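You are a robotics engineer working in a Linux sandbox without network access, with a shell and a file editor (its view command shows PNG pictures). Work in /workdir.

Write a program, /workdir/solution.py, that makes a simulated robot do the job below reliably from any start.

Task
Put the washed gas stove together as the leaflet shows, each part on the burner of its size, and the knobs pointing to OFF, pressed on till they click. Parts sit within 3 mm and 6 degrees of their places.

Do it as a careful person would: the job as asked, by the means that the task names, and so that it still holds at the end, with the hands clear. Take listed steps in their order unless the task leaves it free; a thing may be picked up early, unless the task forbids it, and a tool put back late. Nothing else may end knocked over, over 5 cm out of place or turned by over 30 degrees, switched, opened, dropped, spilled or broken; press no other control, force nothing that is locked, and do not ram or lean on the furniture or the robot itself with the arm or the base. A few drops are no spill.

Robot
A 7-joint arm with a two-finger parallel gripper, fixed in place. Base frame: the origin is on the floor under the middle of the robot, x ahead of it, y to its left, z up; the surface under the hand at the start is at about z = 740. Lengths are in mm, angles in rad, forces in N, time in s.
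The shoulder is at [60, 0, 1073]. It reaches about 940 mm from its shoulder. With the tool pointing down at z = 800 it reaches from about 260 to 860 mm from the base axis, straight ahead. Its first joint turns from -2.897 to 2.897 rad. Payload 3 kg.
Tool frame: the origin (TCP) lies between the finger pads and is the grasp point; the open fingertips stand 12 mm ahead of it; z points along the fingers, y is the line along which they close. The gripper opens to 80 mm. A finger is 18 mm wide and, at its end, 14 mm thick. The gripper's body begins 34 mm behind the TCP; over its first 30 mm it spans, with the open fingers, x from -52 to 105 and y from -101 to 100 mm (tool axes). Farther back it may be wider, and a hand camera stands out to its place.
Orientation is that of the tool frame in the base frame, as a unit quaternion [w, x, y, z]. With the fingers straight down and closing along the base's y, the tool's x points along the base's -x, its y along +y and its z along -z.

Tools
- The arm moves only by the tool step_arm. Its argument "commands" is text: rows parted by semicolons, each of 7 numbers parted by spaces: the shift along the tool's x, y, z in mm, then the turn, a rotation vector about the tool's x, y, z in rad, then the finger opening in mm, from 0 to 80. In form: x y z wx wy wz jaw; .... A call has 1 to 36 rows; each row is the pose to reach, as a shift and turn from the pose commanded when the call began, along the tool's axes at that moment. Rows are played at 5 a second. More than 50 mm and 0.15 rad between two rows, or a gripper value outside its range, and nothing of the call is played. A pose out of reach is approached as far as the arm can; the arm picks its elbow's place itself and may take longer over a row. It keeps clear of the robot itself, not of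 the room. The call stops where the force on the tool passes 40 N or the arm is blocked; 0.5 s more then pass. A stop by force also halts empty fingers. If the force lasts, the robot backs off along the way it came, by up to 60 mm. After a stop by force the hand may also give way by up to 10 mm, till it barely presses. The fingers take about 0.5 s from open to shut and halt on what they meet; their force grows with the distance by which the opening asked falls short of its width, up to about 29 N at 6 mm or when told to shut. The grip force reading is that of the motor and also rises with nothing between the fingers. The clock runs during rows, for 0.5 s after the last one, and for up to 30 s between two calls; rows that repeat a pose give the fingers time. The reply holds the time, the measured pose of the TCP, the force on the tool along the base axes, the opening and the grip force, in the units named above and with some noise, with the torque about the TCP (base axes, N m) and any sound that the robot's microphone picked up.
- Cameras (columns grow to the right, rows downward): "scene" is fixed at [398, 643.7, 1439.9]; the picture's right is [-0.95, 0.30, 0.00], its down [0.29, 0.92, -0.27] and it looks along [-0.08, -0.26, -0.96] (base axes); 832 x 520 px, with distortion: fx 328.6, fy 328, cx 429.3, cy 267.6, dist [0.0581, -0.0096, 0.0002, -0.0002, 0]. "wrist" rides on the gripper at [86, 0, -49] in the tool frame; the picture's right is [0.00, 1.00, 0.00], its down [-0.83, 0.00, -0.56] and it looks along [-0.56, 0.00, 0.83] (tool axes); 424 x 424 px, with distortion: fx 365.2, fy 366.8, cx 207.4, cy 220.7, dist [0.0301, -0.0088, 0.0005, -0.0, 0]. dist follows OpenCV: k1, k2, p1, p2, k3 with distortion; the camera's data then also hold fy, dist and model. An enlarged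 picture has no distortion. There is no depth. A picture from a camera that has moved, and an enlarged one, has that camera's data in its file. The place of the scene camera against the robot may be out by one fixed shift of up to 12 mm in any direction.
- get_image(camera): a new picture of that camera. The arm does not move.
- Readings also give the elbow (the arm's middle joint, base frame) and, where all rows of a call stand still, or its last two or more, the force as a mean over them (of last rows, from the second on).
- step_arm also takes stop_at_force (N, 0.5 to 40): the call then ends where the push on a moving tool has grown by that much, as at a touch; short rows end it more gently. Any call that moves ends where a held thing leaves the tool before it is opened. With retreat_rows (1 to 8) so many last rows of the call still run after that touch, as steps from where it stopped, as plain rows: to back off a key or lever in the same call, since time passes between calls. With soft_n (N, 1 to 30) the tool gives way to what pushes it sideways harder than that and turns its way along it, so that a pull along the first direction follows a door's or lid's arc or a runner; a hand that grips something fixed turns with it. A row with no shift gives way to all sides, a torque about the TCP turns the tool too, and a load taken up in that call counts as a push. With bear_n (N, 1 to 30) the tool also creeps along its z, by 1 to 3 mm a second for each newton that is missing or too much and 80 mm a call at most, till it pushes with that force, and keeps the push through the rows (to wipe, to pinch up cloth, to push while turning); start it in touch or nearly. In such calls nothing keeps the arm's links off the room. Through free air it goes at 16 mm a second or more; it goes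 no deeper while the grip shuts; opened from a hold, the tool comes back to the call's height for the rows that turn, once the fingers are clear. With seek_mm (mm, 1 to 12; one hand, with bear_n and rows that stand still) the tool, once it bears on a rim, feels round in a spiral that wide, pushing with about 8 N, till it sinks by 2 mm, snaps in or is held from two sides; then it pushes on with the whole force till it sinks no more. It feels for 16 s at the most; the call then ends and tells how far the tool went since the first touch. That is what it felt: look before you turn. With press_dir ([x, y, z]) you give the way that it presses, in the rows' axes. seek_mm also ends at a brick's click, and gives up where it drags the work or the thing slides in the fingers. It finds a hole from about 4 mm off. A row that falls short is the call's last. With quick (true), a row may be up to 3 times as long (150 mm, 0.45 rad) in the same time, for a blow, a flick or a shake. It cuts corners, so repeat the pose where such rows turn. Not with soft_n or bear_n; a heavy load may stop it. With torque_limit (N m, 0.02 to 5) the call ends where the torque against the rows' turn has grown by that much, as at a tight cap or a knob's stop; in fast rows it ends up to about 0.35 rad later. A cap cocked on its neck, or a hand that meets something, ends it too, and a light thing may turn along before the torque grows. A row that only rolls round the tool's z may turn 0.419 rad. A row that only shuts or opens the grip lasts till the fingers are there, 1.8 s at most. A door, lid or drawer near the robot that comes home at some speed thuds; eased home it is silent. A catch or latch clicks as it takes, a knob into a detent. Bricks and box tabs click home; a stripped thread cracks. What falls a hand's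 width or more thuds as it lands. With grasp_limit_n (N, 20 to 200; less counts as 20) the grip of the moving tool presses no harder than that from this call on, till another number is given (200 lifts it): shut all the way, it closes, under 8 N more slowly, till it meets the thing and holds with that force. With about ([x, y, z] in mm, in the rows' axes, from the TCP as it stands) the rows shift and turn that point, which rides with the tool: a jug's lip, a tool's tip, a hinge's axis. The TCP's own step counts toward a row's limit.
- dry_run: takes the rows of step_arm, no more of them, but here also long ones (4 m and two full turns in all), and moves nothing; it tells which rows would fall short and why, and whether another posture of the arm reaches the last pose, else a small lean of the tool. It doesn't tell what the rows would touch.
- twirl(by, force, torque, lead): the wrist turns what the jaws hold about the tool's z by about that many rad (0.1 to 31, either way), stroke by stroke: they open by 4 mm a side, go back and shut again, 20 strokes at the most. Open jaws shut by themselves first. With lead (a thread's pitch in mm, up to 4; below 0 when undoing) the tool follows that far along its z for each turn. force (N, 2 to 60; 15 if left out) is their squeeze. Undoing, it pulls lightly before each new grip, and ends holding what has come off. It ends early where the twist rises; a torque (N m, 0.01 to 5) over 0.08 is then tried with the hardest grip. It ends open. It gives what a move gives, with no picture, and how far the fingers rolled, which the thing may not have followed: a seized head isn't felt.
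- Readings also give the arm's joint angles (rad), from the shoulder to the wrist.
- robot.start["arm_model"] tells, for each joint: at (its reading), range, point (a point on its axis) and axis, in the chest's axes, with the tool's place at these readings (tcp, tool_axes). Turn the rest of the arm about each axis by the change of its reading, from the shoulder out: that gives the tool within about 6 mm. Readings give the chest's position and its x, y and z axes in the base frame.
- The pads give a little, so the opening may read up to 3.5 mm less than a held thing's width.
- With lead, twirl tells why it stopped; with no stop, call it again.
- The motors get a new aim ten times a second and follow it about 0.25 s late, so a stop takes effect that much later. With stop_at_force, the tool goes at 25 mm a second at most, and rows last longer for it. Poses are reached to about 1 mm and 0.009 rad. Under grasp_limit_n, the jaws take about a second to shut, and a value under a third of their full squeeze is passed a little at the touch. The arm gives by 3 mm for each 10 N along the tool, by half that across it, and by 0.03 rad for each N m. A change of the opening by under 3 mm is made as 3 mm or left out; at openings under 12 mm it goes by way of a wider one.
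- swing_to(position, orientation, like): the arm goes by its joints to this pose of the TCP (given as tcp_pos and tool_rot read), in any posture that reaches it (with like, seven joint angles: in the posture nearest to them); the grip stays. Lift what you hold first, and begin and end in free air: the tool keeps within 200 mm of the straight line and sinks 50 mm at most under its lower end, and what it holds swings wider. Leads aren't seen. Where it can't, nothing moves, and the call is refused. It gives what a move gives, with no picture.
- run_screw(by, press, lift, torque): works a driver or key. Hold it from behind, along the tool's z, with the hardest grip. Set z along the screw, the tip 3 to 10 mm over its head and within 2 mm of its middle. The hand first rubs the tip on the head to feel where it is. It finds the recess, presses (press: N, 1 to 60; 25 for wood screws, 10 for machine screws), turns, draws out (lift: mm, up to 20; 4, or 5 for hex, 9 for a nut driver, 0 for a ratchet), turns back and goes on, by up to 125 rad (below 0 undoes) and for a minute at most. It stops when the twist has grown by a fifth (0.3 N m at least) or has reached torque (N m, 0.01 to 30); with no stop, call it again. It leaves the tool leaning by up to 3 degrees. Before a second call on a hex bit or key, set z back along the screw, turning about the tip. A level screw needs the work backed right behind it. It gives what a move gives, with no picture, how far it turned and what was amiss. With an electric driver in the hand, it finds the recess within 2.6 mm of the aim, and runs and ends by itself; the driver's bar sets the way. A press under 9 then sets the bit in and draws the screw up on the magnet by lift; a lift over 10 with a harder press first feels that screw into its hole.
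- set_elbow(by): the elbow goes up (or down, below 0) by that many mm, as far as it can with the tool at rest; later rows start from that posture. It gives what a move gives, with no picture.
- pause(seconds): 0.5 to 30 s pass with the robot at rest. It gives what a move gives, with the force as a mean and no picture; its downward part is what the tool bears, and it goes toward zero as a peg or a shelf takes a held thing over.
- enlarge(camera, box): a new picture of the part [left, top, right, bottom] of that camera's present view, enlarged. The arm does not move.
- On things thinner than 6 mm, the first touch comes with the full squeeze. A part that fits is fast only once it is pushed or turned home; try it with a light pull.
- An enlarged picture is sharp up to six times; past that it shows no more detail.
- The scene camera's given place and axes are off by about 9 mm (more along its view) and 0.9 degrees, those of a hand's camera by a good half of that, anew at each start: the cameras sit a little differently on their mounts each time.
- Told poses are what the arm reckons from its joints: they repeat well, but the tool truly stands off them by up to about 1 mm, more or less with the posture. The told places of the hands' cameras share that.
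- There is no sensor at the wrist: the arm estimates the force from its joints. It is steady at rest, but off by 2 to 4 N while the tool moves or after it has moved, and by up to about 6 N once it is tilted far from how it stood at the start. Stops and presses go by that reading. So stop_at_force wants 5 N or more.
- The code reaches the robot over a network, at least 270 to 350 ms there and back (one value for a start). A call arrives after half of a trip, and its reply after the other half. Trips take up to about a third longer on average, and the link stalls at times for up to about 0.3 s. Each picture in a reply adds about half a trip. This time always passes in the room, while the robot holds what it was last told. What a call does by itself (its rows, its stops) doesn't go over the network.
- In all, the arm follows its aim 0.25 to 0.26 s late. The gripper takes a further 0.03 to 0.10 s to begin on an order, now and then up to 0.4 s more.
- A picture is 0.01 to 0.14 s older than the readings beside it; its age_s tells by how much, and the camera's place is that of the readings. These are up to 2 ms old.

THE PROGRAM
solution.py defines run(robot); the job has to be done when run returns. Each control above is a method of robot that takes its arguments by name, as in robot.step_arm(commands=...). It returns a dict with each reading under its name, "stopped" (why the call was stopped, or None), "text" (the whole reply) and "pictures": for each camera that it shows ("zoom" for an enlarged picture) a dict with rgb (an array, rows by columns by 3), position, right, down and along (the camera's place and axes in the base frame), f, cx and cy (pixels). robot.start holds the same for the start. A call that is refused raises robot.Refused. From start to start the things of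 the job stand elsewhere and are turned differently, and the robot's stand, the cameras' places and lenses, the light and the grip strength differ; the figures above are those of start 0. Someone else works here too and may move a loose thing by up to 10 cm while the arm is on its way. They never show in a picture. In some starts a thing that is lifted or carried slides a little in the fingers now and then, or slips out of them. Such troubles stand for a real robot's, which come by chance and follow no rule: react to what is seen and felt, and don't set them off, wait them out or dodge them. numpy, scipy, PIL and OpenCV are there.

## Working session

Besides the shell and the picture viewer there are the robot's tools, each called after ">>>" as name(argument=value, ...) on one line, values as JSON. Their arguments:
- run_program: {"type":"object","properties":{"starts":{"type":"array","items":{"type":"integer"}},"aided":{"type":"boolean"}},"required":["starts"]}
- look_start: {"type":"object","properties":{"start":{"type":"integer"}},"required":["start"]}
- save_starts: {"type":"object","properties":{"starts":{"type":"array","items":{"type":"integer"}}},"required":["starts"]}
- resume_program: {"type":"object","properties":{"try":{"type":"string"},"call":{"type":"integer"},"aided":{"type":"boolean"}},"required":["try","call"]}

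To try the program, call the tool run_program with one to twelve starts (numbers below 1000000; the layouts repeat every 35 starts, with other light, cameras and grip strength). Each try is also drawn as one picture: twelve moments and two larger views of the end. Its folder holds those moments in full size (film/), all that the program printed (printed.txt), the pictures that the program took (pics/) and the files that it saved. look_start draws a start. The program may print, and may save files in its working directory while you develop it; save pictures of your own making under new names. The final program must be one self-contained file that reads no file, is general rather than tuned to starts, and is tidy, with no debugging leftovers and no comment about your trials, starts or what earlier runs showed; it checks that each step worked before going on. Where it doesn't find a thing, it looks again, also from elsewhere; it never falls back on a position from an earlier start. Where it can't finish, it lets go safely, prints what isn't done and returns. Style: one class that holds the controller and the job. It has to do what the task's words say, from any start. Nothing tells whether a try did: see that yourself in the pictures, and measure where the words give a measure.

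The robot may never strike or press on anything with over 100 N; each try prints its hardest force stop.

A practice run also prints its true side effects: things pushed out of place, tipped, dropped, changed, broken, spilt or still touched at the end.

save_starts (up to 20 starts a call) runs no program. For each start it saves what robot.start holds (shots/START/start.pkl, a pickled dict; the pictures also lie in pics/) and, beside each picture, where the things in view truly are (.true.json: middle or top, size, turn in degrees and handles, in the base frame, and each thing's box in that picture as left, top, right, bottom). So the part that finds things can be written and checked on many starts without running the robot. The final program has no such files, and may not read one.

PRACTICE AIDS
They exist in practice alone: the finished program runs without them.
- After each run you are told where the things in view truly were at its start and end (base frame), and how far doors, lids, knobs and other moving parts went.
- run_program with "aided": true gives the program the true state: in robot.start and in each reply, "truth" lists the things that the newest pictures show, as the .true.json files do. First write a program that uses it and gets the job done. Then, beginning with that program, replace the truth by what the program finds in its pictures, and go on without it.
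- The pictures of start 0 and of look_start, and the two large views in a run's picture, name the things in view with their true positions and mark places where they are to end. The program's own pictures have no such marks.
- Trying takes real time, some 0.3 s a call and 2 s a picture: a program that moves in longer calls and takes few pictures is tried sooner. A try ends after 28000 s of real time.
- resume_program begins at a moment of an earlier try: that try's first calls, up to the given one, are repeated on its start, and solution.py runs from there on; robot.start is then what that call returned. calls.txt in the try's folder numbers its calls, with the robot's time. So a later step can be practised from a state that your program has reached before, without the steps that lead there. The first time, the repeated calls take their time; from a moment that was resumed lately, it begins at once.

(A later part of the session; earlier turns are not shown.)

```bash
cd /workdir; sed -n 420,450p src/c_job.py; cat src/c_find.py
```

```text
                    self.is_seated(part, burner, view, 2.9)
        return not self.loose_parts()

    def assemble(self):
        self.find_stove()
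        self.calibrate()
        self.survey()
        self.rescue_knobs()
        for _ in range(3):
            self.install_all()
            if self.inspect():
                return

    def run(self):
        """Does the job, ends with the hand empty and clear, and prints what is left undone."""
        for step in (self.assemble, self.put_back):
            try:
                step()
            except (RuntimeError, self.robot.Refused) as reason:
                print(f"Stopped: {reason}")
        self.glide(shift(z=max(0.0, COUNTER_Z + 240 - self.aim[2, 3])) @ self.aim)
        undone = [self.name(part) for part in self.loose_parts()]
        print(f"Not done: {', '.join(undone)}" if undone else "The stove is put together.")


def run(robot):
    StoveAssembler(robot).run()

    # ------------------------------------------------------------------ finding the parts

    def plan_view(self, view, z, cell):
        """A picture redrawn from above for things at the level z: the points, the logarithms of
        their colours, and which of them are in sight."""
        middle = self.cast(view, [view.centre], z)[0]
        reach = min(1.05 * np.linalg.norm(middle - self.camera(view)[:3, 3]), 400)
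        steps = np.arange(-reach, reach, cell)
        points = middle + np.dstack([*np.meshgrid(steps, steps), np.zeros((len(steps),) * 2)])
        pixels = self.project(view, self.camera(view), points).astype(np.float32)
        colours = cv2.remap(view.smooth, pixels, None, cv2.INTER_LINEAR, borderMode=cv2.BORDER_REPLICATE)
        return points, np.log(colours), cv2.remap(view.free.astype(np.uint8), pixels, None, cv2.INTER_NEAREST) > 0

    def ground_level(self, point):
        """The level on which things lie at a point; None off the area of the work."""
        x, y, _ = apply(np.linalg.inv(self.stove), point)
        across, behind, _ = apply(np.linalg.inv(self.leaflet), point)
        if abs(x) > 720 or not -300 < y < 330 or (abs(across) < 220 and behind > 0):
            return None
        return self.stove[2, 3] if abs(x) < 260 and -170 < y < 100 else self.board_level()

    def find_leaflet(self, views):
        """Finds the foot of the leaflet, where the paper meets the warmer wood of the counter."""
        def step(feet, xs):
            points = np.array([[apply(foot, block(xs, [y], [0])) for y in (-4, 4)] for foot in feet])
            steps = []
            for view in views:
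                pixels = np.rint(self.project(view, self.camera(view), points)).astype(int)
                column, row = np.moveaxis(pixels.clip(0, len(view.free) - 1), -1, 0)
                warmth = np.log(view.smooth[..., 0] / view.smooth[..., 2])[row, column]
                steps.append(np.ma.array(warmth[:, 0] - warmth[:, 1], mask=~view.free[row, column].all(1)))
            return np.ma.array(steps).mean(0)

        feet = [self.stove @ shift(0, y, -STOVE_HEIGHT) @ turn(z=angle * DEG)
                for y in range(130, 330, 3) for angle in range(-24, 25)]
        contrasts = step(feet, np.arange(-140, 141, 10)).filled(0).mean(1)
        if contrasts.max() > 0.12:
            foot, xs = feet[contrasts.argmax()], np.arange(-400, 401, 4)
            paper = (step([foot], xs)[0] - contrasts.max() / 2).filled(0)
            self.leaflet = foot @ shift(x=xs[np.convolve(paper, np.ones(105), "same").argmax()])
            self.leaflet_half_width = 216

    def round_things(self, view, kind, ground):
        """Places on a level where a view shows the round outline of a kind of part."""
        cell = 1.5
        height = {"drip dish": 12, "pan support": 6, "knob": 10}.get(kind, MIDDLE[kind])
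        points, logs, seen = self.plan_view(view, ground + height, cell)
        image = logs @ {"drip dish": [1 / 3] * 3, "burner crown": [-1, 0, 1]}.get(kind, [1, 0, 0])
        dy, dx = np.gradient(cv2.GaussianBlur(image, (0, 0), 0.7))
        slope = seen * (dx + 1j * dy)
        slope = slope / (np.abs(slope) + {"drip dish": 0.015, "burner crown": 0.04}.get(kind, 0.08))
        order = 2 if kind == "drip dish" else 1
        slope = slope ** order
        places = []
        for size in BURNERS if kind in ("burner crown", "burner cap") else [None]:
            radius = self.radius(SimpleNamespace(kind=kind, size=size)) - 2.5 * (kind == "drip dish")
            steps = np.arange(-int(radius / cell) - 5, int(radius / cell) + 6) * cell
            spoke = steps + 1j * steps[:, None]
            kernel = np.exp(-((np.abs(spoke) - radius) / 2.8) ** 2)
            if kind == "pan support":
                kernel -= np.exp(-((np.abs(spoke) - 65) / 2.8) ** 2)
            kernel = kernel / np.abs(kernel).sum() * np.exp(1j * order * np.angle(spoke))
            score = sum(cv2.filter2D(take(slope).astype(np.float32), -1, take(kernel).astype(np.float32),
                                     borderType=cv2.BORDER_CONSTANT) for take in (np.real, np.imag))
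            peaks = (score == maximum_filter(score, 15)) & (score > (0.24 if kind == "drip dish" else 0.3)) & seen
            places += [SimpleNamespace(kind=kind, size=size, pose=shift(*point[:2], ground), score=value)
                       for value, point in zip(score[peaks], points[peaks]) if self.ground_level(point) == ground]
        return places

    def looks_right(self, part, pose, views):
        """Whether the colour inside the fitted outline is that of the part."""
        votes = []
        for view in views:
            inside = self.mask(view, part, pose).astype(np.uint8)
            around = (cv2.dilate(inside, np.ones((13, 13), np.uint8)) > inside) & view.free
            inside = (cv2.erode(inside, np.ones((3, 3), np.uint8)) > 0) & view.free
            if inside.sum() > 100 and around.any():
                change = np.log(np.median(view.smooth[inside], 0) / np.percentile(view.smooth[around], 75, axis=0))
                light, warmth = change.mean(), change[0] - change[2]
                votes.append({"drip dish": warmth < 0.2, "burner crown": warmth > 0.15}.get(
                    part.kind, light < -0.35 and warmth < 0.15))
        return bool(votes) and np.mean(votes) >= 0.5

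    def views_on(self, point, views):
        pixels = [self.project(view, self.camera(view), point) for view in views]
        return [view for view, pixel in zip(views, pixels) if np.abs(pixel - view.centre).max() < 230]

    def best_fit(self, part, starts, views, frees, spread):
        return max((self.fit(part, start, views, frees, spread) for start in starts), key=lambda fit: fit[1])

    def fit_overturned(self, part, starts, views, frees):
        spread = (15, 15, 4, 0.25, 0.25, 0.3)
        best = self.best_fit(part, starts, views, frees, spread)
        for _ in range(2 if part.kind == "knob" else 0):
            spins = [best[0] @ turn(z=spin * DEG) for spin in range(0, 360, 15)]
            best = self.best_fit(part, spins, views, frees, spread)
        return best

    def shows_stub(self, cap, pose, view, free):
        """Whether an oblique view shows the dark wall of the stub on a cap that would lie upside down."""
        camera = np.linalg.inv(pose) @ self.camera(view)
        x, y, z = camera[:3, 3]
        facing = np.arctan2(y, x) + np.linspace(-1, 1, 41)
        for radius in self.radius(cap) - np.array([14, 15, 16]):
            arcs = np.array([circle(radius + 3.5 * step, 3 + 3 * step, facing) for step in (-1, 0, 1)])
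            pixels = self.project(view, camera, arcs).astype(np.float32)
            seen = cv2.remap(free.astype(np.uint8), pixels, None, cv2.INTER_NEAREST).all(0)
            top, wall, face = cv2.remap(np.log(view.smooth.mean(2)), pixels, None, cv2.INTER_LINEAR)[:, seen]
            if seen.sum() > 15 and np.hypot(x, y) < -1.7 * z and min(map(np.median, (top - wall, face - wall))) > 0.1:
                return True
        return False

    def dark_middle(self, view, place, ground):
        """The middle of the dark patch that a knob makes near a place, taken down to the ground."""
        points, logs, seen = self.plan_view(view, ground + 16, 1.5)
        middle = place[:2]
        for _ in range(3):
            near = seen & (np.linalg.norm(points[..., :2] - middle, axis=2) < 30)
            if near.any():
                middle = points[near][logs[near, 0] <= np.percentile(logs[near, 0], [10, 90]).mean(), :2].mean(0)
        return np.r_[middle, ground]

    def unless_overturned(self, part, upright, place, views, frees):
        """An upright fit of a small part at a place, or else the fit that shows it on its side or back."""
        pose, quality = upright
        flipped = pose @ shift(z=2 * WAIST[part.kind]) @ turn(x=np.pi)
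        if part.kind == "burner cap":
            stub = any(self.shows_stub(part, flipped, view, free) for view, free in zip(views, frees))
            return self.fit_overturned(part, [flipped], views, frees) if stub else upright
        if quality > 0.85:
            return upright
        starts = [flipped, shift(*pose[:2, 3], place[2] + 20) @ turn(x=np.pi)]
        if part.kind == "knob":
            drops = (0, BOARD_HEIGHT) if place[2] < self.board_level() + 4 else (0,)
            places = [place, *(self.dark_middle(views[0], place, place[2] - drop) for drop in drops)]
            leans = [turn(z=yaw * DEG) @ turn(y=tilt * DEG) @ turn(z=spin * DEG) @ shift(z=-11)
                     for tilt, yaw, spin in KNOB_RESTS]
            starts = [shift(*spot) @ shift(z=-self.lowest(part, lean)) @ lean for spot, lean in product(places, leans)]
        other = self.fit_overturned(part, starts, views, frees)
        return other if other[1] > max(0.76, quality + 0.05) else upright

    def locate(self, part, guess, views, fresh=False):
        """The best fit near a guess. A part that does not fit well is also tried shifted, turned
        and tipped; for a fresh one, the guess gives no more than the place."""
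        views = self.views_on(guess[:3, 3], views)
        if not views:
            return guess, 0.0
        frees = [self.clear_of_others(view, part, guess) for view in views]
        if self.overturned(part, guess):
            return self.fit_overturned(part, [guess], views, frees)
        middle = shift(z=MIDDLE[part.kind])

        def best_of(starts, spread):
            return self.best_fit(part, starts, views, frees, spread)

        def better(old, new, by=0.0):
            return new if new[1] > old[1] + by else old

        def level(pose):
            yaw = np.arctan2(pose[1, 0] - pose[0, 1], pose[0, 0] + pose[1, 1])
            return shift(*(pose @ middle)[:2, 3], guess[2, 3]) @ turn(z=yaw)

        steady, loose = (15, 15, 4, 0.04, 0.04, 0.3), (15, 15, 8, 0.4, 0.4, 0.4)
        yaws = {"knob": range(0, 360, 30), "pan support": range(0, 90, 10)}.get(part.kind, [0])
        best = (guess, 0.0) if fresh else best_of([guess], steady)
        if best[1] < 0.75:
            best = better(best, best_of([level(guess) @ turn(z=yaw * DEG) for yaw in yaws], steady))
        if 0.3 < best[1] < (0.8 if fresh else 0.92):
            steps = [(0, 0, -BOARD_HEIGHT), *(step for radius in ((3.5,) if fresh else (3.5, 7.0))
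                                              for step in circle(radius, 0, np.arange(6) * np.pi / 3))]
            best = better(best, best_of([shift(*step) @ level(best[0]) for step in steps], steady))
        if 0.3 < best[1] < 0.78:
            tip = 0.15 if self.radius(part) > 50 else 0.45
            tipped = best_of([best[0] @ middle @ turn(*axis) @ turn(z=yaw * DEG) @ np.linalg.inv(middle)
                              for axis in circle(tip, 0, np.arange(6) * np.pi / 3)
                              for yaw in (range(0, 360, 45) if part.kind == "knob" else [0])], loose)
            tipped = better(tipped, best_of([tipped[0]], loose))
            if tipped[0][2, 2] < np.cos(tip / 3):
                best = better(best, tipped, 0.06)
        if part.kind in WAIST and part.strayed and best[1] > 0.3:
            return self.unless_overturned(part, best, level(guess)[:3, 3], views, frees)
        return best

    def overlap(self, part, other):
        return np.linalg.norm((part.pose - other.pose)[:3, 3]) < 0.6 * (self.radius(part) + self.radius(other))

    def is_socket(self, probe):
        """The dark mouth of a bare burner may pass for a cap or a knob that stands in it."""
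        pose = np.linalg.inv(self.stove) @ probe.pose
        x, y, _ = apply(pose, [0, 0, MIDDLE[probe.kind]])
        return (probe.kind in ("burner cap", "knob") and self.lowest(probe, pose) < 18
                and min(np.hypot(x - middle, y) for middle in BURNERS.values()) < 22)

    def identify(self, views, lost=None):
        """Finds the loose parts that the views show, or those like a lost one, and notes their poses.
        Only the lost one may be found overturned."""
        kinds = [lost.kind] if lost else KINDS
        seated = [part for part in self.parts if part.burner]
        taken = [part for part in self.loose_parts() if part.pose is not None and part.kind in WAIST
                 and (lost and lost.kind in WAIST or self.overturned(part, part.pose))]
        places = [place for kind, view, ground in product(kinds, views, (self.board_level(), self.stove[2, 3]))
                  for place in self.round_things(view, kind, ground)]
        places += [SimpleNamespace(kind=part.kind, size=part.size, pose=self.seat(part, part.size), score=1.0)
                   for below, part in zip(self.parts[:6], self.parts[3:9]) if below.burner and part.kind in kinds]
        found, tried = [], []
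        for place in sorted(places, key=lambda place: (place.kind != "pan support", -place.score)):
            if (any(self.overlap(place, probe) for probe in found if probe.quality > 0.75)
                    or any(self.overlap(place, part) for part in seated + taken if part.kind == place.kind)
                    or any((old.kind, old.size) == (place.kind, place.size)
                           and np.abs(old.pose - place.pose).max() < 8 for old in tried)):
                continue
            tried.append(place)
            for size in BURNERS if place.kind == "drip dish" else [place.size]:
                probe = SimpleNamespace(kind=place.kind, size=size, strayed=lost is not None and size == lost.size)
                if self.looks_right(probe, place.pose, views):
                    probe.pose, probe.quality = self.locate(probe, place.pose, views, fresh=True)
                    if (probe.quality > GOOD_FIT and self.looks_right(probe, probe.pose, views)
                            and not self.is_socket(probe)):
                        found.append(probe)
        for probe in sorted(found, key=lambda probe: -probe.quality):
            alike = [part for part in self.parts if (part.kind, part.size) == (probe.kind, probe.size)
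                     and not any(part is other for other in (self.held, *seated, *taken))]
            if alike and not any(self.overlap(probe, part) for part in taken):
                part = min(alike, key=lambda part: 30 if part.pose is None else np.abs(part.pose - probe.pose).max())
                part.pose = probe.pose
                taken.append(part)

    def survey(self):
        """Looks over both boards and the counter behind the stove."""
        views = [self.look_at(apply(self.stove, [x, y, BOARD_HEIGHT - STOVE_HEIGHT]), 380, 20, yaw)
                 for x, y, yaw in ((400, -130, 30), (500, -40, 0), (470, 130, 20), (290, 130, -20), (0, 170, 0),
                                   (-300, 120, 20), (-470, 100, -20), (-480, -60, 0), (-370, -130, -30))]
        self.find_leaflet(views[3:6])
        self.identify(views)

    def look_for(self, part, near):
        """Searches for a part, first round a point and then all over the work's area. A small one,
        which other things may resemble, is also looked at from a second side."""
        part.strayed = True
        local = apply(np.linalg.inv(self.stove), near)
        spots = sorted(product((-520, -350, -170, 0, 170, 350, 520), (-120, 110)),
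                       key=lambda spot: np.linalg.norm(spot - local[:2]))
        stations = [(*local[:2], 330, 22, 0), (*local[:2], 300, 30, 80), (*local[:2], 230, 30, -50)]
        stations += [(*spot, distance, tilt, yaw) for distance, tilt, yaw in ((340, 20, 0), (280, 34, 70))
                     for spot in spots]
        best = None, GOOD_FIT
        for x, y, distance, tilt, yaw in stations:
            target = apply(self.stove, [x, y, 0])
            target[2] = self.ground_level(target) or self.board_level()
            part.pose = None
            view = self.look_at(target, distance, tilt, yaw)
            self.identify([view], part)
            if part.pose is None:
                continue
            if part.kind not in WAIST:
                return
            place = shift(*apply(part.pose, [0, 0, MIDDLE[part.kind]])[:2], self.lowest(part, part.pose))
            views = [view, self.look_at(place[:3, 3], 270, 25, 80 if yaw < 40 else -10)]
            best = max(best, self.locate(part, part.pose, views), self.locate(part, place, views, fresh=True),
                       key=lambda fit: fit[1])
            if best[1] > 0.74:
                break
        part.pose = best[0]
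        if part.pose is None:
            raise RuntimeError(f"the {self.name(part)} was not found")
```

```bash
cd /workdir; cp -r src src_bak_c7; cat src/debug.py; ls runs | tail -8; ls runs/032_start52 runs/032_start52/pics | head -30
```

```text
# ---- development wrapper
import pickle, time, traceback, sys
np.set_printoptions(suppress=True, precision=2, linewidth=200)
class Spy:
    def __init__(s, robot):
        s.r = robot; s.start = robot.start; s.Refused = robot.Refused; s.truth = robot.start.get('truth'); s.calls = 0; s.t = 0
    def __getattr__(s, name):
        f = getattr(s.r, name)
        def g(**kw):
            o = f(**kw); s.calls += 1; s.t = o.get('t', s.t)
            if o.get('truth') is not None and name in ('get_image', 'enlarge'): s.truth = o['truth']
            ex = [l[:170] for l in o['text'].split('\n')[7:] if not l.startswith(('joint', 'elbow', 'chest', 'stops so', 'gripper_force', 'width')) and 'changed by as much' not in l] if name == 'step_arm' else []
            if ex: print('   !', s.calls, sys._getframe(2).f_code.co_name, sys._getframe(3).f_code.co_name, ex, np.round(o['tcp_pos']))
            return o
        return g
class Debug(StoveAssembler):
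    def __init__(s, robot):
        s.log = []; s.moves = []; s.qs = []; s.summary = []; s.events = []; s.tries = 0
        StoveAssembler.__init__(s, Spy(robot))
    def note(s, reply):
        StoveAssembler.note(s, reply)
        s.moves.append((s.robot.calls, s.tool.copy(), reply['joint angles'], reply['elbow'], reply['ft_force'], reply['width'], reply['stopped'], getattr(s, 'aim', None)))
    def view_of(s, picture):
        v = StoveAssembler.view_of(s, picture)
        p = dict(picture); p['rgb'] = cv2.imencode('.png', picture['rgb'])[1]
        f = sys._getframe(1); tags = []
        while f is not None and f.f_code.co_name not in ('run', 'assemble'): tags.append(f.f_code.co_name); f = f.f_back
        v.index = len(s.log)
        s.log.append(dict(tag='<'.join(tags[1:]), picture=p, truth=s.robot.truth, width=s.width, tool=s.tool.copy(), call=s.robot.calls, stove=s.stove, error=s.camera_error.copy(), mount=s.mount, leaflet=s.leaflet,
                          parts=[dict(vars(q), tried=list(q.tried)) for q in s.parts], held=None if s.held is None else [q is s.held for q in s.parts].index(True)))
        return v
    def adjust(s, sightings):
        e = StoveAssembler.adjust(s, sightings); s.last_adjust = (len(sightings), sum(len(q.marks) for q in sightings), round(e, 3)); return e
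    def calibrate(s):
        StoveAssembler.calibrate(s)
        print('calibrated', s.last_adjust, s.camera_error * [1, 1, 1, 1000, 1000, 1000], 'stove', s.stove[:3, 3], round(np.degrees(np.arctan2(s.stove[1, 0], s.stove[0, 0])), 2), 'pics', len(s.log))
    def tr(s, part, pose):
        if not s.robot.truth: return ''
        half = {'drip dish': 6, 'burner crown': 10, 'burner cap': 7.5, 'pan support': 27, 'knob': 13.5}[part.kind]
        c = apply(pose, [0, 0, half]); T = [t for t in s.robot.truth if t['name'].endswith(s.name(part))]
        if not T: return 'truth none'
        t = min(T, key=lambda t: np.linalg.norm(c - t['centre'])); dy = np.degrees(np.arctan2(pose[1, 0] - pose[0, 1], pose[0, 0] + pose[1, 1])) - t['yaw']
        dy = {'knob': (dy + 180) % 360 - 180, 'pan support': (dy + 45) % 90 - 45}.get(part.kind, 0)
        return f"vs truth {(c - t['centre']).round(1)} tilt {np.degrees(np.arccos(min(1, pose[2, 2]))):.1f}/{t['tilt']} dyaw {dy:.1f}"
    def local(s, pose): return apply(np.linalg.inv(s.stove), pose[:3, 3]).round()
    def survey(s):
        StoveAssembler.survey(s)
        print('leaflet', s.local(s.leaflet), round(np.degrees(difference(s.stove, s.leaflet)[5])), s.leaflet_half_width, 'missing', [s.name(p) for p in s.parts if p.pose is None])
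    def install(s, part, burner):
        print('==', s.name(part), burner, None if part.pose is None else s.local(part.pose), 'call', s.robot.calls)
        ok = StoveAssembler.install(s, part, burner)
        if not ok: s.events.append('FAIL ' + s.name(part))
        return ok
    def set_aside(s, part):
        print('-- aside', s.local(part.pose)); s.events.append('aside'); return StoveAssembler.set_aside(s, part)
    def look_for(s, part, near):
        print('  LOOKFOR', s.name(part), 'pic', len(s.log)); s.events.append('lookfor ' + s.name(part)); StoveAssembler.look_for(s, part, near); print('  found', s.local(part.pose), s.tr(part, part.pose))
    def plan(s, part, goals, for_pressing=False):
        plan = StoveAssembler.plan(s, part, goals, for_pressing)
        if sys._getframe(1).f_code.co_name == 'approach':
            if plan is None: print('  plan NONE')
            else:
                T = part.pose @ plan.grip.pose; G = plan.goal @ plan.grip.pose; az = lambda T: np.arctan2(T[1, 3], T[0, 3] - 60)
                print(f'  plan c{plan.cost:.1f} lean {np.degrees(np.arccos(min(1, -T[2, 2]))):.0f}->{np.degrees(np.arccos(min(1, -G[2, 2]))):.0f} w{plan.grip.width:.0f} yaw {np.degrees(s.heading(T)[0] - az(T)):.0f}->{np.degrees(s.heading(G)[0] - az(G)):.0f}')
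        return plan
    def locate(s, part, guess, views, fresh=False):
        pose, q = StoveAssembler.locate(s, part, guess, views, fresh); s.last_q = q
        if not fresh: print(f'  locate pic {views[-1].index} q {q:.2f} moved', (pose - guess)[:3, 3].round(1), s.tr(part, pose))
        return pose, q
    def fit(s, *a, **k):
        r = StoveAssembler.fit(s, *a, **k); s.qs.append(r[1]); return r
    def still_there(s, part):
        s.qs = []; ok = StoveAssembler.still_there(s, part); print(f'  still pic {len(s.log) - 1} {ok} q {s.qs[0]:.2f}', '' if ok else s.tr(part, part.pose))
        if not ok: s.events.append('moved ' + s.name(part))
        return ok
    def make_room(s, part, goals):
        print('  MAKEROOM'); s.events.append('room ' + s.name(part)); StoveAssembler.make_room(s, part, goals)
    def check_load(s):
        part = s.held; s.qs = []; w = s.width; n = len(s.log)
        ok = StoveAssembler.check_load(s); plan = s.hold
        d = difference(np.linalg.inv(plan.grip.pose), part.in_hand); d[:3] = part.in_hand[:3, 3] - np.linalg.inv(plan.grip.pose)[:3, 3]
        print(f'  load pic {n} {ok} w {w} q {s.qs[0] if s.qs else -1:.2f}/{max(s.qs[:37], default=-1):.2f} off', d[:3].round(1), np.degrees(d[3:]).round(1), s.tr(part, s.tool @ part.in_hand) if ok else '')
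        return ok
    def glide(s, goal, step=30.0, **o):
        ok = StoveAssembler.glide(s, goal, step, **o); who = sys._getframe(1).f_code.co_name
        if who == '<genexpr>' and not ok or who == 'press' and (s.heard_click() or not ok): print('   ', who, 'err', (s.tool - goal)[:3, 3].round(1), 'F', s.reply['ft_force'], 'w', s.width)
        return ok
    def lower(s, goal, engagement):
        h = StoveAssembler.lower(s, goal, engagement); T = goal @ np.linalg.inv(s.held.in_hand)
        print('    put err', (s.tool - T)[:3, 3].round(1) + [0, 0, 3], 'entry', (s.moves[-2][1] - T)[:2, 3].round(1), 'F', s.reply['ft_force'], 'w', s.width)
        if h > 4: s.events.append('catch ' + s.name(s.held))
        return h
    def untwist(s, cloud, ground):
        q = s.reply['joint angles']; c = s.robot.calls; T = s.tool; StoveAssembler.untwist(s, cloud, ground)
        if s.robot.calls > c: print('  untwist', c, s.robot.calls - c, np.array(q[:3]), '->', np.array(s.reply['joint angles'][:3]), (s.tool - T)[:3, 3].round())
    def is_seated(s, part, burner, view, allowed):
        ok = StoveAssembler.is_seated(s, part, burner, view, allowed)
        print('  SEATED' if ok else '  NOT SEATED', s.tr(part, s.seat(part, burner)))
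        if not ok: s.events.append('not seated ' + s.name(part))
        return ok
    def misplacement(s, part, pose, goal):
        m = StoveAssembler.misplacement(part, pose, goal); print('  misplacement', np.round(m, 1)); return m
def run(robot):
    t0 = time.process_time(); d = Debug(robot); out = sys.stdout; sys.stdout = open('diag.txt', 'w'); err = ''
    try: d.run()
    except Exception: err = traceback.format_exc(); print(err)
    finally:
        sys.stdout.close(); sys.stdout = out; print(err[-300:], open('diag.txt').read().splitlines()[-1][:200], ', '.join('%s x%d' % kv for kv in __import__('collections').Counter(d.events).items()).replace('burner ', '').replace('drip ', '').replace(' x1,', ','))
        pickle.dump(dict(log=d.log, moves=d.moves, stove=d.stove, error=d.camera_error), open('log.pkl', 'wb'))
        print('calls', d.robot.calls, 'pics', len(d.log), 'sim', d.robot.t, 'cpu', round(time.process_time() - t0))
031_start49
031_start50
032_start45
032_start48
032_start52
032_start53
032_start54
032_start55
runs/032_start52:
calls.txt
diag.txt
film
film.png
log.pkl
pics
printed.txt
solution.py

runs/032_start52/pics:
000_scene.json
000_scene.png
000_wrist.json
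000_wrist.png
002_wrist.json
002_wrist.png
005_wrist.json
005_wrist.png
007_wrist.json
007_wrist.png
010_wrist.json
010_wrist.png
013_wrist.json
013_wrist.png
015_wrist.json
015_wrist.png
018_wrist.json
018_wrist.png
021_wrist.json
```

```bash
cd /workdir; tail -42 runs/032_start52/diag.txt | cut -c1-170; echo ------; tail -30 runs/032_start53/diag.txt | cut -c1-170; cat tmp/t6.py | head -40; cat src/exp4.py
```

```text
  locate pic 204 q 0.85 moved [-1.1  1.2 -0.6] vs truth [-2.   1.9 -2.3] tilt 96.0/90 dyaw -176.0
  still pic 205 False q 0.45 vs truth [-2.   1.9 -2.3] tilt 96.0/90 dyaw -176.0
  LOOKFOR knob pic 206
  locate pic 207 q 0.44 moved [11.3  1.5 -1. ] vs truth [130.   84.5  -4.3] tilt 135.3/90 dyaw -85.3
  locate pic 209 q 0.25 moved [-6.5  3.8  0.2] vs truth [ 193.8 -168.9    2.1] tilt 136.4/0 dyaw -102.2
  untwist 533 1 [0.16 0.41 0.71] -> [0.32 0.37 0.54] [0. 0. 0.]
  locate pic 212 q 0.50 moved [-0.5  1.1  0.2] vs truth [151.6  21.5  -3.2] tilt 133.8/90 dyaw -70.6
  locate pic 214 q 0.31 moved [-0.8  1.2  0.1] vs truth [ 48.5 152.8  -3. ] tilt 134.2/90 dyaw 28.9
  locate pic 218 q 0.71 moved [-2.8 -3.8 -0.2] vs truth [118.6 -44.6   3. ] tilt 79.3/90 dyaw 65.2
  locate pic 220 q 0.92 moved [-0.2  0.2 -0. ] vs truth [0.  0.  1.3] tilt 0.2/0 dyaw 1.3
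  found [-315.   94.  -58.] vs truth [0.  0.  1.3] tilt 0.2/0 dyaw 1.3
  plan c5.5 lean 6->6 w11 yaw -24->4
  untwist 556 1 [0.65 0.59 0.64] -> [1.13 0.49 0.07] [-0. -0.  0.]
  locate pic 221 q 0.94 moved [ 0.4  0.1 -0.7] vs truth [0.4 0.1 0.6] tilt 0.2/0 dyaw -0.1
  still pic 222 True q 0.93 
  load pic 223 True w 11.1 q 0.95/0.95 off [ 0.6 -0.3  0.1] [-0.2  0.  -0.1] vs truth [-0.3  0.3  0.1] tilt 0.1/0 dyaw -0.2
  load pic 224 True w 11.1 q 0.95/0.95 off [ 0.5 -0.2 -0.1] [-0.2  0.1 -0.1] vs truth [ 0.2 -0.3  0.4] tilt 0.5/0 dyaw -0.2
    put err [0.3 0.4 4. ] entry [-0.6 -0. ] F [-0.2, -2.3, -3.0] w 11.1
   ! 575 glide glide ['heard: snap'] [344. 245. 839.]
    press err [-0.3 -0.5  7.9] F [-5.9, -8.3, 20.7] w 11.1
  locate pic 225 q 0.90 moved [ 0.1  0.3 -0.8] vs truth [-0.2  0.1 -0.8] tilt 0.1/0 dyaw 0.3
  misplacement [ 0.3 -0.8  0.1  0.2]
  SEATED vs truth [-0.3 -0.1  0. ] tilt 0.0/0 dyaw 0.1
== knob medium [ 98. -76.  20.] call 579
TURN UP knob call 579
  plan NONE
  LOOKFOR knob pic 226
  locate pic 227 q 0.48 moved [ 5.6  0.7 -0.4] vs truth [124.6  89.3  -4. ] tilt 136.4/90 dyaw -80.8
  locate pic 229 q 0.94 moved [0.2 0.  0.2] vs truth [-0.6  1.1 -0.3] tilt 90.2/90 dyaw 3.5
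  found [ 97. -80.  17.] vs truth [-0.6  1.1 -0.3] tilt 90.2/90 dyaw 3.5
  plan NONE
  LOOKFOR knob pic 230
  locate pic 231 q 0.48 moved [ 5.5 -0.1 -0.1] vs truth [125.6  88.1  -3.8] tilt 136.4/90 dyaw -88.2
  locate pic 233 q 0.95 moved [ 0.3 -0.1  0.5] vs truth [-0.3  1.   0. ] tilt 90.1/90 dyaw 3.4
  found [ 98. -80.  18.] vs truth [-0.3  1.   0. ] tilt 90.1/90 dyaw 3.4
  plan NONE
  LOOKFOR knob pic 234
  locate pic 235 q 0.33 moved [ 3.2  6.  -0.1] vs truth [118.2  89.7  -4.3] tilt 136.8/90 dyaw -9.7
  locate pic 237 q 0.94 moved [ 0.4 -0.1  0.5] vs truth [-0.1  0.9 -0. ] tilt 89.8/90 dyaw 3.3
  found [ 98. -80.  17.] vs truth [-0.1  0.9 -0. ] tilt 89.8/90 dyaw 3.3
Stopped: the knob could not be seated
Not done: knob
------
== knob medium [ 96. -78.  17.] call 445
TURN UP knob call 445
  plan NONE
  LOOKFOR knob pic 160
  locate pic 161 q 0.94 moved [ 0.1  0.  -0.3] vs truth [ 0.   1.  -0.3] tilt 89.3/90 dyaw -3.5
  found [ 96. -79.  17.] vs truth [ 0.   1.  -0.3] tilt 89.3/90 dyaw -3.5
  plan NONE
  LOOKFOR knob pic 162
  locate pic 163 q 0.95 moved [-0.3 -0.2 -0.4] vs truth [-0.1  1.4 -0.3] tilt 89.2/90 dyaw -3.7
  found [ 96. -78.  17.] vs truth [-0.1  1.4 -0.3] tilt 89.2/90 dyaw -3.7
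  plan NONE
  LOOKFOR knob pic 164
  locate pic 165 q 0.94 moved [-0.2 -0.1 -0.1] vs truth [0.1 1.  0.2] tilt 89.2/90 dyaw -3.9
  found [ 96. -79.  18.] vs truth [0.1 1.  0.2] tilt 89.2/90 dyaw -3.9
== knob medium [ 96. -79.  18.] call 459
TURN UP knob call 459
  plan NONE
  LOOKFOR knob pic 167
  locate pic 168 q 0.94 moved [ 0.   0.  -0.2] vs truth [ 0.1  1.2 -0.1] tilt 89.2/90 dyaw -3.6
  found [ 96. -78.  17.] vs truth [ 0.1  1.2 -0.1] tilt 89.3/90 dyaw -3.5
  plan NONE
  LOOKFOR knob pic 169
  locate pic 170 q 0.94 moved [-0.4 -0.2  0.1] vs truth [-0.   1.   0.2] tilt 89.2/90 dyaw -4.1
  found [ 96. -79.  18.] vs truth [-0.   1.   0.2] tilt 89.3/90 dyaw -4.1
  plan NONE
  LOOKFOR knob pic 171
  locate pic 172 q 0.94 moved [-0.2 -0.1 -0.2] vs truth [0.1 1.  0. ] tilt 89.3/90 dyaw -4.2
  found [ 96. -78.  17.] vs truth [0.1 1.  0. ] tilt 89.3/90 dyaw -4.1
Stopped: the knob could not be seated
Not done: knob
from off import *
def state(d,i):
    l=d['log'][i]; a=agent(d); a.stove=l['stove']; a.camera_error=l['error']; a.leaflet=l['leaflet']; a.parts=[SimpleNamespace(**{"tried":[],"strayed":False,**p}) for p in l["parts"]]; a.tool=l['tool']
    a.held=None if l['held'] is None else a.parts[l['held']]
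    return a,mkview(a,l),l
if __name__=='__main__':
    d=load(sys.argv[1]); ims=[]
    for i in eval(sys.argv[2]):
        a,v,l=state(d,i); n=d['log'][min(i+1,len(d['log'])-1)]
        if a.held: items=[(a.held,a.tool@n['parts'][l['held']]['in_hand'])]
        else: items=[(p,p.pose) for p in (SimpleNamespace(**q) for q in n['parts']) if p.pose is not None and np.linalg.norm((p.pose-a.tool)[:3,3])<200]
        ims.append(label(overlay(a,v,items,1),f"{i} {l['tag'][:30]}"))
        if a.held: print(i,[(t['centre'],t['tilt']) for t in l['truth'] or [] if t['name'].endswith(a.name(a.held))],a.tool[:3,3],l['width'])
    sheet(ims,4)

class Debug(Debug):
    """drops knobs at odd leans, then lets the job recover"""
    def turn_up(s, part):
        was = s.overturned(part, part.pose)
        if was: print('TURN UP', s.name(part), 'call', s.robot.calls)
        ok = super().turn_up(part)
        if was: s.events.append(f'turned {s.name(part)} {ok}')
        return ok
    def drop(s, part, tilt, height):
        print('DROP', s.name(part), tilt, height)
        goals = [s.stove @ shift(x, -80, height) @ turn(z=a * DEG) @ turn(x=tilt * DEG) @ turn(z=b * DEG) for x in (-85, 85) for a in (0, 90, 180, 270) for b in range(0, 360, 30)]
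        goal = s.take(part, goals)
        if goal is not None and s.carry(goal):
            s.let_go(); s.look_for(part, goal[:3, 3])
            c = apply(part.pose, [0, 0, 13]); T = min((t for t in s.robot.truth if t['name'].endswith(s.name(part))), key=lambda t: np.linalg.norm(c - t['centre']))
            s.events.append(f'DROPPED {s.name(part)} {np.degrees(np.arccos(part.pose[2, 2])):.0f}/{T["tilt"]} e{np.linalg.norm(c - T["centre"]):.0f}')
        s.put_back()
    spoilt = ()
    def install(s, part, burner):
        n = int(s.robot.start['pictures']['wrist']['rgb'].sum()); rng = np.random.default_rng(n + len(s.spoilt))
        if part.kind in WAIST and part.kind not in s.spoilt and part.pose is not None and burner == list(BURNERS)[(n + KINDS.index(part.kind)) % 3]:
            s.spoilt += (part.kind,)
            if part.kind != 'knob' or s.set_aside(part): s.drop(part, rng.choice([30, 45, 60]), rng.choice([90, 110]))
        return super().install(part, burner)
```

```bash
cd /workdir; cat src/c_stove.py src/c_shapes.py
```

```text
    # ------------------------------------------------------------------ the camera

    @staticmethod
    def told_camera(picture):
        pose = shift(*picture["position"])
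        axes = np.array([picture["right"], picture["down"], picture["along"]]).T
        pose[:3, :3] = Rotation.from_matrix(axes).as_matrix()
        return pose

    def camera(self, view):
        return view.told @ nudge(self.camera_error)

    @staticmethod
    def project(view, camera, points):
        """Array coordinates (column, row) of points in a picture."""
        local = (points - camera[:3, 3]) @ camera[:3, :3]
        x, y = np.moveaxis(local[..., :2] / np.maximum(local[..., 2:], 1.0), -1, 0)
        k1, k2, p1, p2 = view.dist[:4]
        r2 = np.minimum(x * x + y * y, 2.0)
        scale = 1 + k1 * r2 + k2 * r2 * r2
        bent = np.stack([x * scale + 2 * p1 * x * y + p2 * (r2 + 2 * x * x),
                         y * scale + 2 * p2 * x * y + p1 * (r2 + 2 * y * y)], -1)
        return bent * view.focal + view.centre

    def cast(self, view, pixels, z):
        """Where the rays of pixels meet the level z."""
        matrix = np.array([[view.focal[0], 0, view.centre[0]], [0, view.focal[1], view.centre[1]], [0, 0, 1]])
        flat = cv2.undistortPoints(np.array(pixels, float).reshape(-1, 1, 2), matrix, view.dist)[:, 0]
        camera = self.camera(view)
        rays = np.c_[flat, np.ones(len(flat))] @ camera[:3, :3].T
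        return camera[:3, 3] + rays * (z - camera[2, 3]) / np.minimum(rays[:, 2:], -0.05)

    def look(self):
        self.last_view = self.view_of(self.robot.get_image(camera="wrist")["pictures"]["wrist"])
        return self.last_view

    def view_of(self, picture):
        view = SimpleNamespace(
            rgb=picture["rgb"], told=self.told_camera(picture), dist=np.array(picture["dist"], float),
            focal=np.array([picture["f"], picture["fy"]]), centre=np.array([picture["cx"], picture["cy"]]) - 0.5,
            smooth=cv2.GaussianBlur(picture["rgb"].astype(np.float32) + 12, (0, 0), 0.7))
        hidden = np.zeros(view.rgb.shape[:2], np.uint8)
        for corners in self.finger_blocks(self.width):
            self.fill(hidden, self.project(view, self.mount @ nudge(self.camera_error), corners), 1)
        view.free = cv2.dilate(hidden, np.ones((13, 13), np.uint8)) == 0
        view.free[[0, 1, 2, -3, -2, -1]] = view.free[:, [0, 1, 2, -3, -2, -1]] = False
        return view

    def look_at(self, target, distance, tilt=20, yaw=0):
        """Takes a picture of a point from as near as may be to the wanted distance, tilt from the
        vertical and yaw against the arm's own direction (degrees)."""
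        azimuth = np.arctan2(target[1], target[0] - SHOULDER[0])
        options = list(product(range(-90, 181, 15), (5, 12, 20, 27, 34, 42, 50), (1.0, 0.87, 0.75, 1.2)))
        back = np.linalg.inv(self.mount)
        poses = [shift(*target) @ turn(z=azimuth + a * DEG) @ DOWN @ turn(y=-t * DEG)
                 @ turn(z=np.pi / 2) @ shift(z=-distance * d) @ back for a, t, d in options]
        costs = [((a - yaw) / 30) ** 2 + ((t - tilt) / 12) ** 2 + ((d - 1) / 0.13) ** 2 for a, t, d in options]
        best, _ = self.cheapest(poses, costs, 80, self.height_maps(self.held)[:1])
        if best is not None:
            self.travel(poses[best])
        return self.look()

    # ------------------------------------------------------------------ the stove

    @staticmethod
    def red_spots(view):
        """The middles of small red marks on an even ground."""
        colour = view.rgb.astype(np.float32) + 4
        ground = cv2.medianBlur(view.rgb, 31).astype(np.float32) + 4
        gain = np.log(colour / ground)
        red, yellow = gain[..., 0] - gain[..., 1], gain[..., 1] - gain[..., 2]
        count, labels, boxes, _ = cv2.connectedComponentsWithStats((red > 0.2).astype(np.uint8))
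        spots = []
        for label in range(1, count):
            x, y, w, h, area = boxes[label]
            window = np.s_[max(y - 4, 0):y + h + 4, max(x - 4, 0):x + w + 4]
            blob = labels[window] == label
            if (not 5 <= area <= 900 or not view.free[window].all() or red[window][blob].max() < 0.35
                    or yellow[window][blob].mean() > 0.7 * red[window][blob].mean()):
                continue
            inside = cv2.dilate(blob.astype(np.uint8), np.ones((5, 5), np.uint8)) > 0
            rows, columns = np.mgrid[window]
            basis, green = np.dstack([np.ones(blob.shape), columns - x, rows - y]), colour[window][..., 1]
            plane = basis @ np.linalg.lstsq(basis[~inside], green[~inside], rcond=None)[0]
            ink = np.clip(1 - green / plane, 0, None) * inside
            if np.std((green - plane)[~inside]) < 0.07 * plane.mean() and ink.sum() > 1:
                spots.append([np.sum(ink * columns) / ink.sum(), np.sum(ink * rows) / ink.sum()])
        return np.array(spots).reshape(-1, 2)

    def spots_on_plate(self, view):
        pixels = self.red_spots(view)
        level = self.board_level() - BOARD_HEIGHT + STOVE_HEIGHT
        return pixels, self.cast(view, pixels, level) if len(pixels) else np.zeros((0, 3))

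    @staticmethod
    def stove_among(spots):
        """The pose of a stove that faces the robot and has five of its marks on the spots."""
        best, highest = None, 0.0
        for a, b in product(spots, repeat=2):
            for i, j in ((0, 2), (2, 4), (0, 4)):
                if abs(np.linalg.norm(b - a) / (FLAME_MARKS[j, 0] - FLAME_MARKS[i, 0]) - 1) > 0.1:
                    continue
                pose = (shift(*(a + b) / 2) @ turn(z=np.arctan2(b[1] - a[1], b[0] - a[0]))
                        @ shift(*-(FLAME_MARKS[i] + FLAME_MARKS[j]) / 2))
                gaps = np.linalg.norm(apply(pose, FLAME_MARKS)[:, None] - spots, axis=2).min(1)
                score = np.sum(np.clip(1 - (gaps / 25) ** 2, 0, None))
                if np.sum(gaps < 14) >= 5 and pose[:2, 1] @ pose[:2, 3] > 0 and score > highest:
                    best, highest = pose, score
        return best

    def find_stove(self):
        spots = np.zeros((0, 3))
        for radius, azimuth in product((400, 520), (15, 42, -12, -39, 69, -66, 96)):
            target = SHOULDER + [radius * np.cos(azimuth * DEG), radius * np.sin(azimuth * DEG), 0]
            target[2] = COUNTER_Z + STOVE_HEIGHT
            spots = np.vstack([spots, self.spots_on_plate(self.look_at(target, 330, 20))[1]])
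            found = self.stove_among(spots)
            if found is not None:
                self.stove = found
                if self.leaflet is None:
                    self.leaflet = found @ shift(0, 125, -STOVE_HEIGHT)
                return
        raise RuntimeError("the stove was not found")

    def match_marks(self, view, reach):
        """Pairs the marks with spots in a picture, allowing for a common shift up to the reach."""
        pixels, spots = self.spots_on_plate(view)
        offsets = spots[None] - apply(self.stove, FLAME_MARKS)[:, None]
        best = []
        for offset in sorted(offsets.reshape(-1, 3), key=np.linalg.norm):
            if np.linalg.norm(offset) < reach:
                gaps = np.linalg.norm(offsets - offset, axis=2)
                allowed = 4 + 0.06 * np.linalg.norm(spots - spots[gaps.min(0).argmin()], axis=1)
                pairs = [(mark, pixels[spot]) for mark, spot in np.argwhere(gaps < allowed)]
                if len(pairs) > max(len(best), 1):
                    best = pairs
        return SimpleNamespace(view=view, marks=[mark for mark, _ in best],
                               pixels=np.array([pixel for _, pixel in best])) if best else None

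    def mark_offset(self, view):
        """How far the marks in a close view stand from where the arm's reckoning has them."""
        offsets = (self.spots_on_plate(view)[1][:, None] - apply(self.stove, FLAME_MARKS)).reshape(-1, 3)
        offsets = offsets[np.linalg.norm(offsets, axis=1) < 3]
        return offsets.mean(0) * [1, 1, 0] if len(offsets) else np.zeros(3)

    def adjust(self, sightings):
        """Fits the stove's pose, and the camera's place on the hand, to sightings of the marks."""
        def unpack(x):
            return self.stove @ nudge([*x[:3], 0, 0, x[3]]), x[4:]

        def misfit(x):
            stove, error = unpack(x)
            marks = apply(stove, FLAME_MARKS)
            gaps = [self.project(s.view, s.view.told @ nudge(error), marks[s.marks]) - s.pixels for s in sightings]
            return np.r_[np.vstack(gaps).ravel(), error * 0.3 / np.repeat([8, 0.01], 3)]

        start = np.r_[np.zeros(4), self.camera_error]
        for loss, scale in (("soft_l1", 2.0), ("cauchy", 0.6)):
            fit = least_squares(misfit, start, loss=loss, f_scale=scale, x_scale="jac")
            start = fit.x
        self.stove, self.camera_error = unpack(start)
        return np.median(np.abs(fit.fun))

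    def calibrate(self):
        """Views the marks from many sides, till they agree on one stove and one camera."""
        sightings = []
        stations = ((-25, 320, 15, 0), (-110, 230, 34, -75), (60, 230, 20, -40), (60, 200, 40, 20),
                    (-110, 200, 12, 30), (-25, 280, 34, 90), (-25, 150, 34, 90), (60, 260, 30, 170),
                    (-110, 260, 42, 120), (-195, 130, 34, 0), (145, 130, 34, 0),
                    (-25, 280, 25, 50), (-110, 250, 25, -30), (60, 250, 25, 120), (-25, 200, 25, -60))
        for number, (x, distance, tilt, yaw) in enumerate(stations):
            view = self.look_at(apply(self.stove, [x, -140, 0]), distance, tilt, yaw)
            sighting = self.match_marks(view, 45)
            if sighting:
                sightings.append(sighting)
                spread = self.adjust(sightings)
                if number >= 10 and len(sightings) >= 9 and spread < 0.5:
                    return
        raise RuntimeError("the camera could not be calibrated on the stove's marks")

    # ------------------------------------------------------------------ shapes of the parts

    def shape(self, part):
        """A part as convex pieces, and as points on its edges. Each point comes with the edge's
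        direction, the normals of its two faces, the way out and how the edge shows."""
        if (part.kind, part.size) in self.shapes:
            return self.shapes[part.kind, part.size]
        pieces, edges = [], []
        up = np.array([0.0, 0.0, 1.0])

        def edge(points, direction, face1, face2, out, style):
            edges.append([np.broadcast_to(a, points.shape) for a in (points, direction, face1, face2, out, style)])

        def rim(radius, z, side, lid, style=OUTLINE, flare=0.0):
            angles = np.linspace(0, 2 * np.pi, int(40 + radius), endpoint=False)
            wall = side * (circle(1, 0, angles) - flare * up)
            edge(circle(radius, z, angles), circle(1, 0, angles + np.pi / 2), wall, lid * up, wall + lid * up, style)

        def ring(inner, outer, low, high, styles=(OUTLINE,) * 4):
            for angles in np.arange(0, 360, 20)[:, None] + [0, 10, 20] if inner else [np.arange(0, 360, 10)]:
                pieces.append(np.vstack([circle(r, z, angles * DEG) for r in (inner, outer) for z in (low, high)]))
            for style, (radius, side), (z, lid) in zip(styles, [(outer, 1)] * 2 + [(inner, -1)] * 2,
                                                       [(high, 1), (low, -1)] * 2):
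                if radius and style:
                    rim(radius, z, side, lid, style)

        def bar(*spans, yaw=0.0, style=OUTLINE):
            pose, spans = turn(z=yaw), np.array(spans, float)
            pieces.append(apply(pose, block(*spans)))
            for (i, j, k), a, b in product(((0, 1, 2), (1, 2, 0), (2, 0, 1)), (0, 1), (0, 1)):
                count = int((spans[i, 1] - spans[i, 0]) / (1 if style == PAINT else 3.5))
                if count < 2:
                    continue
                points = np.zeros((count, 3))
                points[:, i] = np.linspace(*spans[i], count + 2)[1:-1]
                points[:, j], points[:, k] = spans[j, a], spans[k, b]
                faces = pose[:3, j] * (2 * a - 1), pose[:3, k] * (2 * b - 1)
                if style != PAINT:
                    edge(apply(pose, points), pose[:3, i], *faces, sum(faces), style)
                elif sum(faces)[2] > 0:
                    edge(apply(pose, points), pose[:3, i], up, up, sum(faces) - up, style)

        radius = self.radius(part)
        if part.kind == "drip dish":
            ring(SOCKET_RADIUS[part.size] + 1, 60, 0, 2.5, (None, None, CREASE, None))
            ring(59, radius, 2.5, 12, (CREASE, None, None, None))
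            rim(60, 12, -1, 1, CREASE, 0.16)
            rim(58.5, 2.5, -1, 1, GROOVE, 0.16)
            rim(61.5, 0, 1, -1, CREASE, 0.16)
        elif part.kind == "burner crown":
            ring(radius - 13, radius, 8, 20, (OUTLINE, OUTLINE, CREASE, None))
            ring(radius - 13, radius - 10, 0, 8, (None, OUTLINE, None, OUTLINE))
            for inset, z, side in ((10, 8, 1), (10, 0, 1), (13, 0, -1)):
                rim(radius - inset, z, side, -1, GROOVE)
        elif part.kind == "burner cap":
            ring(0, radius, 6, 11.5)
            ring(0, radius - 15, 0, 6, (None, OUTLINE))
            ring(0, radius / 2, 11.5, 14.5, ())
        elif part.kind == "pan support":
            ring(65, radius, 0, 8)
            for yaw in np.arange(45, 360, 90) * DEG:
                bar((65, radius), (-3, 3), (8, 44), yaw=yaw)
                bar((30, radius), (-3, 3), (44, 54), yaw=yaw)
        else:
            ring(0, radius, 0, 15)
            bar((-5.5, 5.5), (-17, 17), (15, 27))
            bar((-1.3, 1.3), (3, 16.6), (27, 27), style=PAINT)
        points, directions, faces1, faces2, outs, styles = (np.vstack(column) for column in zip(*edges))
        self.shapes[part.kind, part.size] = SimpleNamespace(
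            pieces=pieces, corners=np.vstack(pieces), cuts=np.cumsum([len(piece) for piece in pieces])[:-1],
            points=points, directions=directions, faces=(faces1, faces2), outs=outs, styles=styles[:, 0])
        return self.shapes[part.kind, part.size]

    @staticmethod
    def radius(part):
        if part.kind in ("burner crown", "burner cap"):
            return SOCKET_RADIUS[part.size] + (4 if part.kind == "burner crown" else 5)
        return {"drip dish": 63.5, "pan support": 73.0, "knob": 18.0}[part.kind]

    def lowest(self, part, pose):
        return apply(pose, self.shape(part).corners)[:, 2].min()

    @staticmethod
    def overturned(part, pose):
        return part.kind in WAIST and pose[2, 2] < 0.5

    # ------------------------------------------------------------------ fitting shapes to pictures

    def mask(self, view, part, pose, above=-np.inf):
        """The pixels that a part covers with those of its pieces that reach above a level."""
        shape, covered = self.shape(part), np.zeros(view.free.shape, np.uint8)
        corners = apply(pose, shape.corners)
        pixels = self.project(view, self.camera(view), corners)
        for piece, heights in zip(np.split(pixels, shape.cuts), np.split(corners[:, 2], shape.cuts)):
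            if heights.max() > above:
                self.fill(covered, piece, 1)
        return covered > 0

    def clear_of_others(self, view, part, pose):
        """The pixels in which neither the fingers nor a higher part stand before this one."""
        covered = np.zeros(view.free.shape, bool)
        top = apply(pose, self.shape(part).corners)[:, 2].max()
        for other in self.parts:
            if other is not part and other.pose is not None and np.linalg.norm((other.pose - pose)[:3, 3]) < 200:
                covered |= self.mask(view, other, other.pose, top + 4)
        return view.free & (cv2.dilate(covered.astype(np.uint8), np.ones((5, 5), np.uint8)) == 0)

    def edge_profiles(self, view, free, part, pose, reach):
        """For each edge point in sight, the edges found across it within the reach (mm)."""
        shape, camera = self.shape(part), np.linalg.inv(pose) @ self.camera(view)
        sight = camera[:3, 3] - shape.points
        shown = sum(np.sum(face * sight, 1) > 0 for face in shape.faces)
        pixels, ahead, out = (self.project(view, camera, shape.points + 0.2 * step)
                              for step in (0, shape.directions, shape.outs))
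        normals = unit(ahead - pixels) @ [[0, 1], [-1, 0]]
        normals *= np.sign(np.sum(normals * (out - pixels), 1, keepdims=True))

        def test(flags, offset):
            column, row = np.rint(pixels + offset * normals).astype(int).clip(0, len(flags) - 1).T
            return flags[row, column]

        outline = (shown == 1) & ~test(self.mask(view, part, pose), 2.5) & (shape.styles <= CREASE)
        paint = (shape.styles == PAINT) & (shown == 2)
        crease = ((shape.styles == CREASE) & (shown > 0)) | ((shape.styles == GROOVE) & (shown == 2))
        use = (outline | paint | crease) & test(free, 2) & test(free, -2)
        if use.sum() < 12:
            return None
        points, pixels, normals = shape.points[use], pixels[use], normals[use]
        scale = view.focal[0] / np.linalg.norm(camera[:3, 3])
        half = int(2 * (reach * scale + 2.5))
        offsets = np.arange(-half - 2, half + 3) / 2
        where = (pixels[:, None] + offsets[:, None] * normals[:, None]).astype(np.float32)
        colours = cv2.remap(view.smooth, where, None, cv2.INTER_LINEAR, borderMode=cv2.BORDER_REPLICATE)
        steepness = np.linalg.norm(colours[:, 4:] - colours[:, :-4], axis=2)
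        change = np.log(colours[:, 5:-1] / colours[:, 1:-5])
        light, warmth = change.mean(2), change[..., 0] - change[..., 2]
        contrast = (np.abs(light) + np.abs(warmth)) / 0.04
        if part.kind != "drip dish":
            # The ground round brass is mostly colder, that round a black part mostly lighter.
            usual = -warmth / 0.07 if part.kind == "burner crown" else light / 0.13
            contrast[outline[use]] = np.maximum(usual, contrast / 5)[outline[use]]
            contrast[paint[use]] = -light[paint[use]] / 0.13
        before, middle, after = steepness[:, :-2], steepness[:, 1:-1], steepness[:, 2:]
        peaks = (middle > before) & (middle >= after) & (contrast > 0.4)
        offsets = offsets[3:-3] + peaks * 0.25 * (after - before) / np.maximum(2 * middle - before - after, 1e-6)
        contrast = contrast * peaks
        strength = contrast ** 2 / (1 + contrast ** 2) * np.sqrt(contrast / contrast.max(1, initial=1)[:, None])
        local = (points - camera[:3, 3]) @ camera[:3, :3]
        pull = normals * view.focal / local[:, 2:]
        pull = np.c_[pull, -np.sum(pull * local[:, :2], 1) / local[:, 2]] @ camera[:3, :3].T
        telling = np.hypot(*points[:, :2].T) < 40 if part.kind == "drip dish" else paint[use]
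        return SimpleNamespace(offsets=offsets, strength=strength, scale=scale, telling=telling,
                               found=np.minimum(contrast, 1), slopes=np.c_[pull, np.cross(points, pull)],
                               share=use.sum() / np.sum(outline | paint | crease))

    def fit(self, part, guess, views, frees, spread, close=False):
        """Draws a guessed pose to the edges in the free pixels of the views. Returns the pose and
        the share of the part's visible edges that were found. The spread is how far it may be off
        along and about the base's axes. From close by, a small piece of the part will do."""
        reach, least_share = (3.5, 0.1) if close else (5.0, 0.25)
        slack = np.kron(np.eye(2), guess[:3, :3]) / np.array(spread)[:, None]
        pose, stiffness = guess, 25 * slack.T @ slack
        for widths in ((reach, 0.7 * reach, 0.5 * reach), (0.4 * reach, 0.3 * reach, 0.2 * reach), (0.6, 0.4, 0.3)):
            seen = [self.edge_profiles(view, free, part, pose, 1.5 * widths[0]) for view, free in zip(views, frees)]
            seen = [s for s in seen if s]
            if max((s.share for s in seen), default=0) < least_share:
                return guess, 0.0
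            drift, change = difference(guess, pose), np.zeros(6)
            for width in widths:
                normal, right = stiffness, -stiffness @ drift
                for s in seen:
                    gaps = (s.offsets - (s.slopes @ change)[:, None]) / max(width * s.scale, 0.8)
                    merit = s.strength / (1 + gaps ** 2) ** 1.5
                    chosen = np.arange(len(merit)), merit.argmax(1)
                    weighted = s.slopes.T * merit[chosen] / max(1.0, s.scale / 2) ** 2
                    normal, right = normal + weighted @ s.slopes, right + weighted @ s.offsets[chosen]
                change = np.linalg.solve(normal, right)
            pose = pose @ nudge(change)
        hits = [np.max(s.found * np.exp(-((s.offsets - (s.slopes @ change)[:, None]) / (1.2 + 0.4 * s.scale)) ** 2), 1)
                for s in seen]
        # The hole of a dish tells its size and the line on a knob its direction, so these count more.
        hits, telling = np.concatenate(hits), np.concatenate([s.telling for s in seen])
        found = hits.mean()
        if 5 < telling.sum() < len(telling):
            found = 0.65 * hits[~telling].mean() + 0.35 * hits[telling].mean()
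        return pose, found - 0.01 * np.sum((slack @ difference(guess, pose)) ** 2)
```

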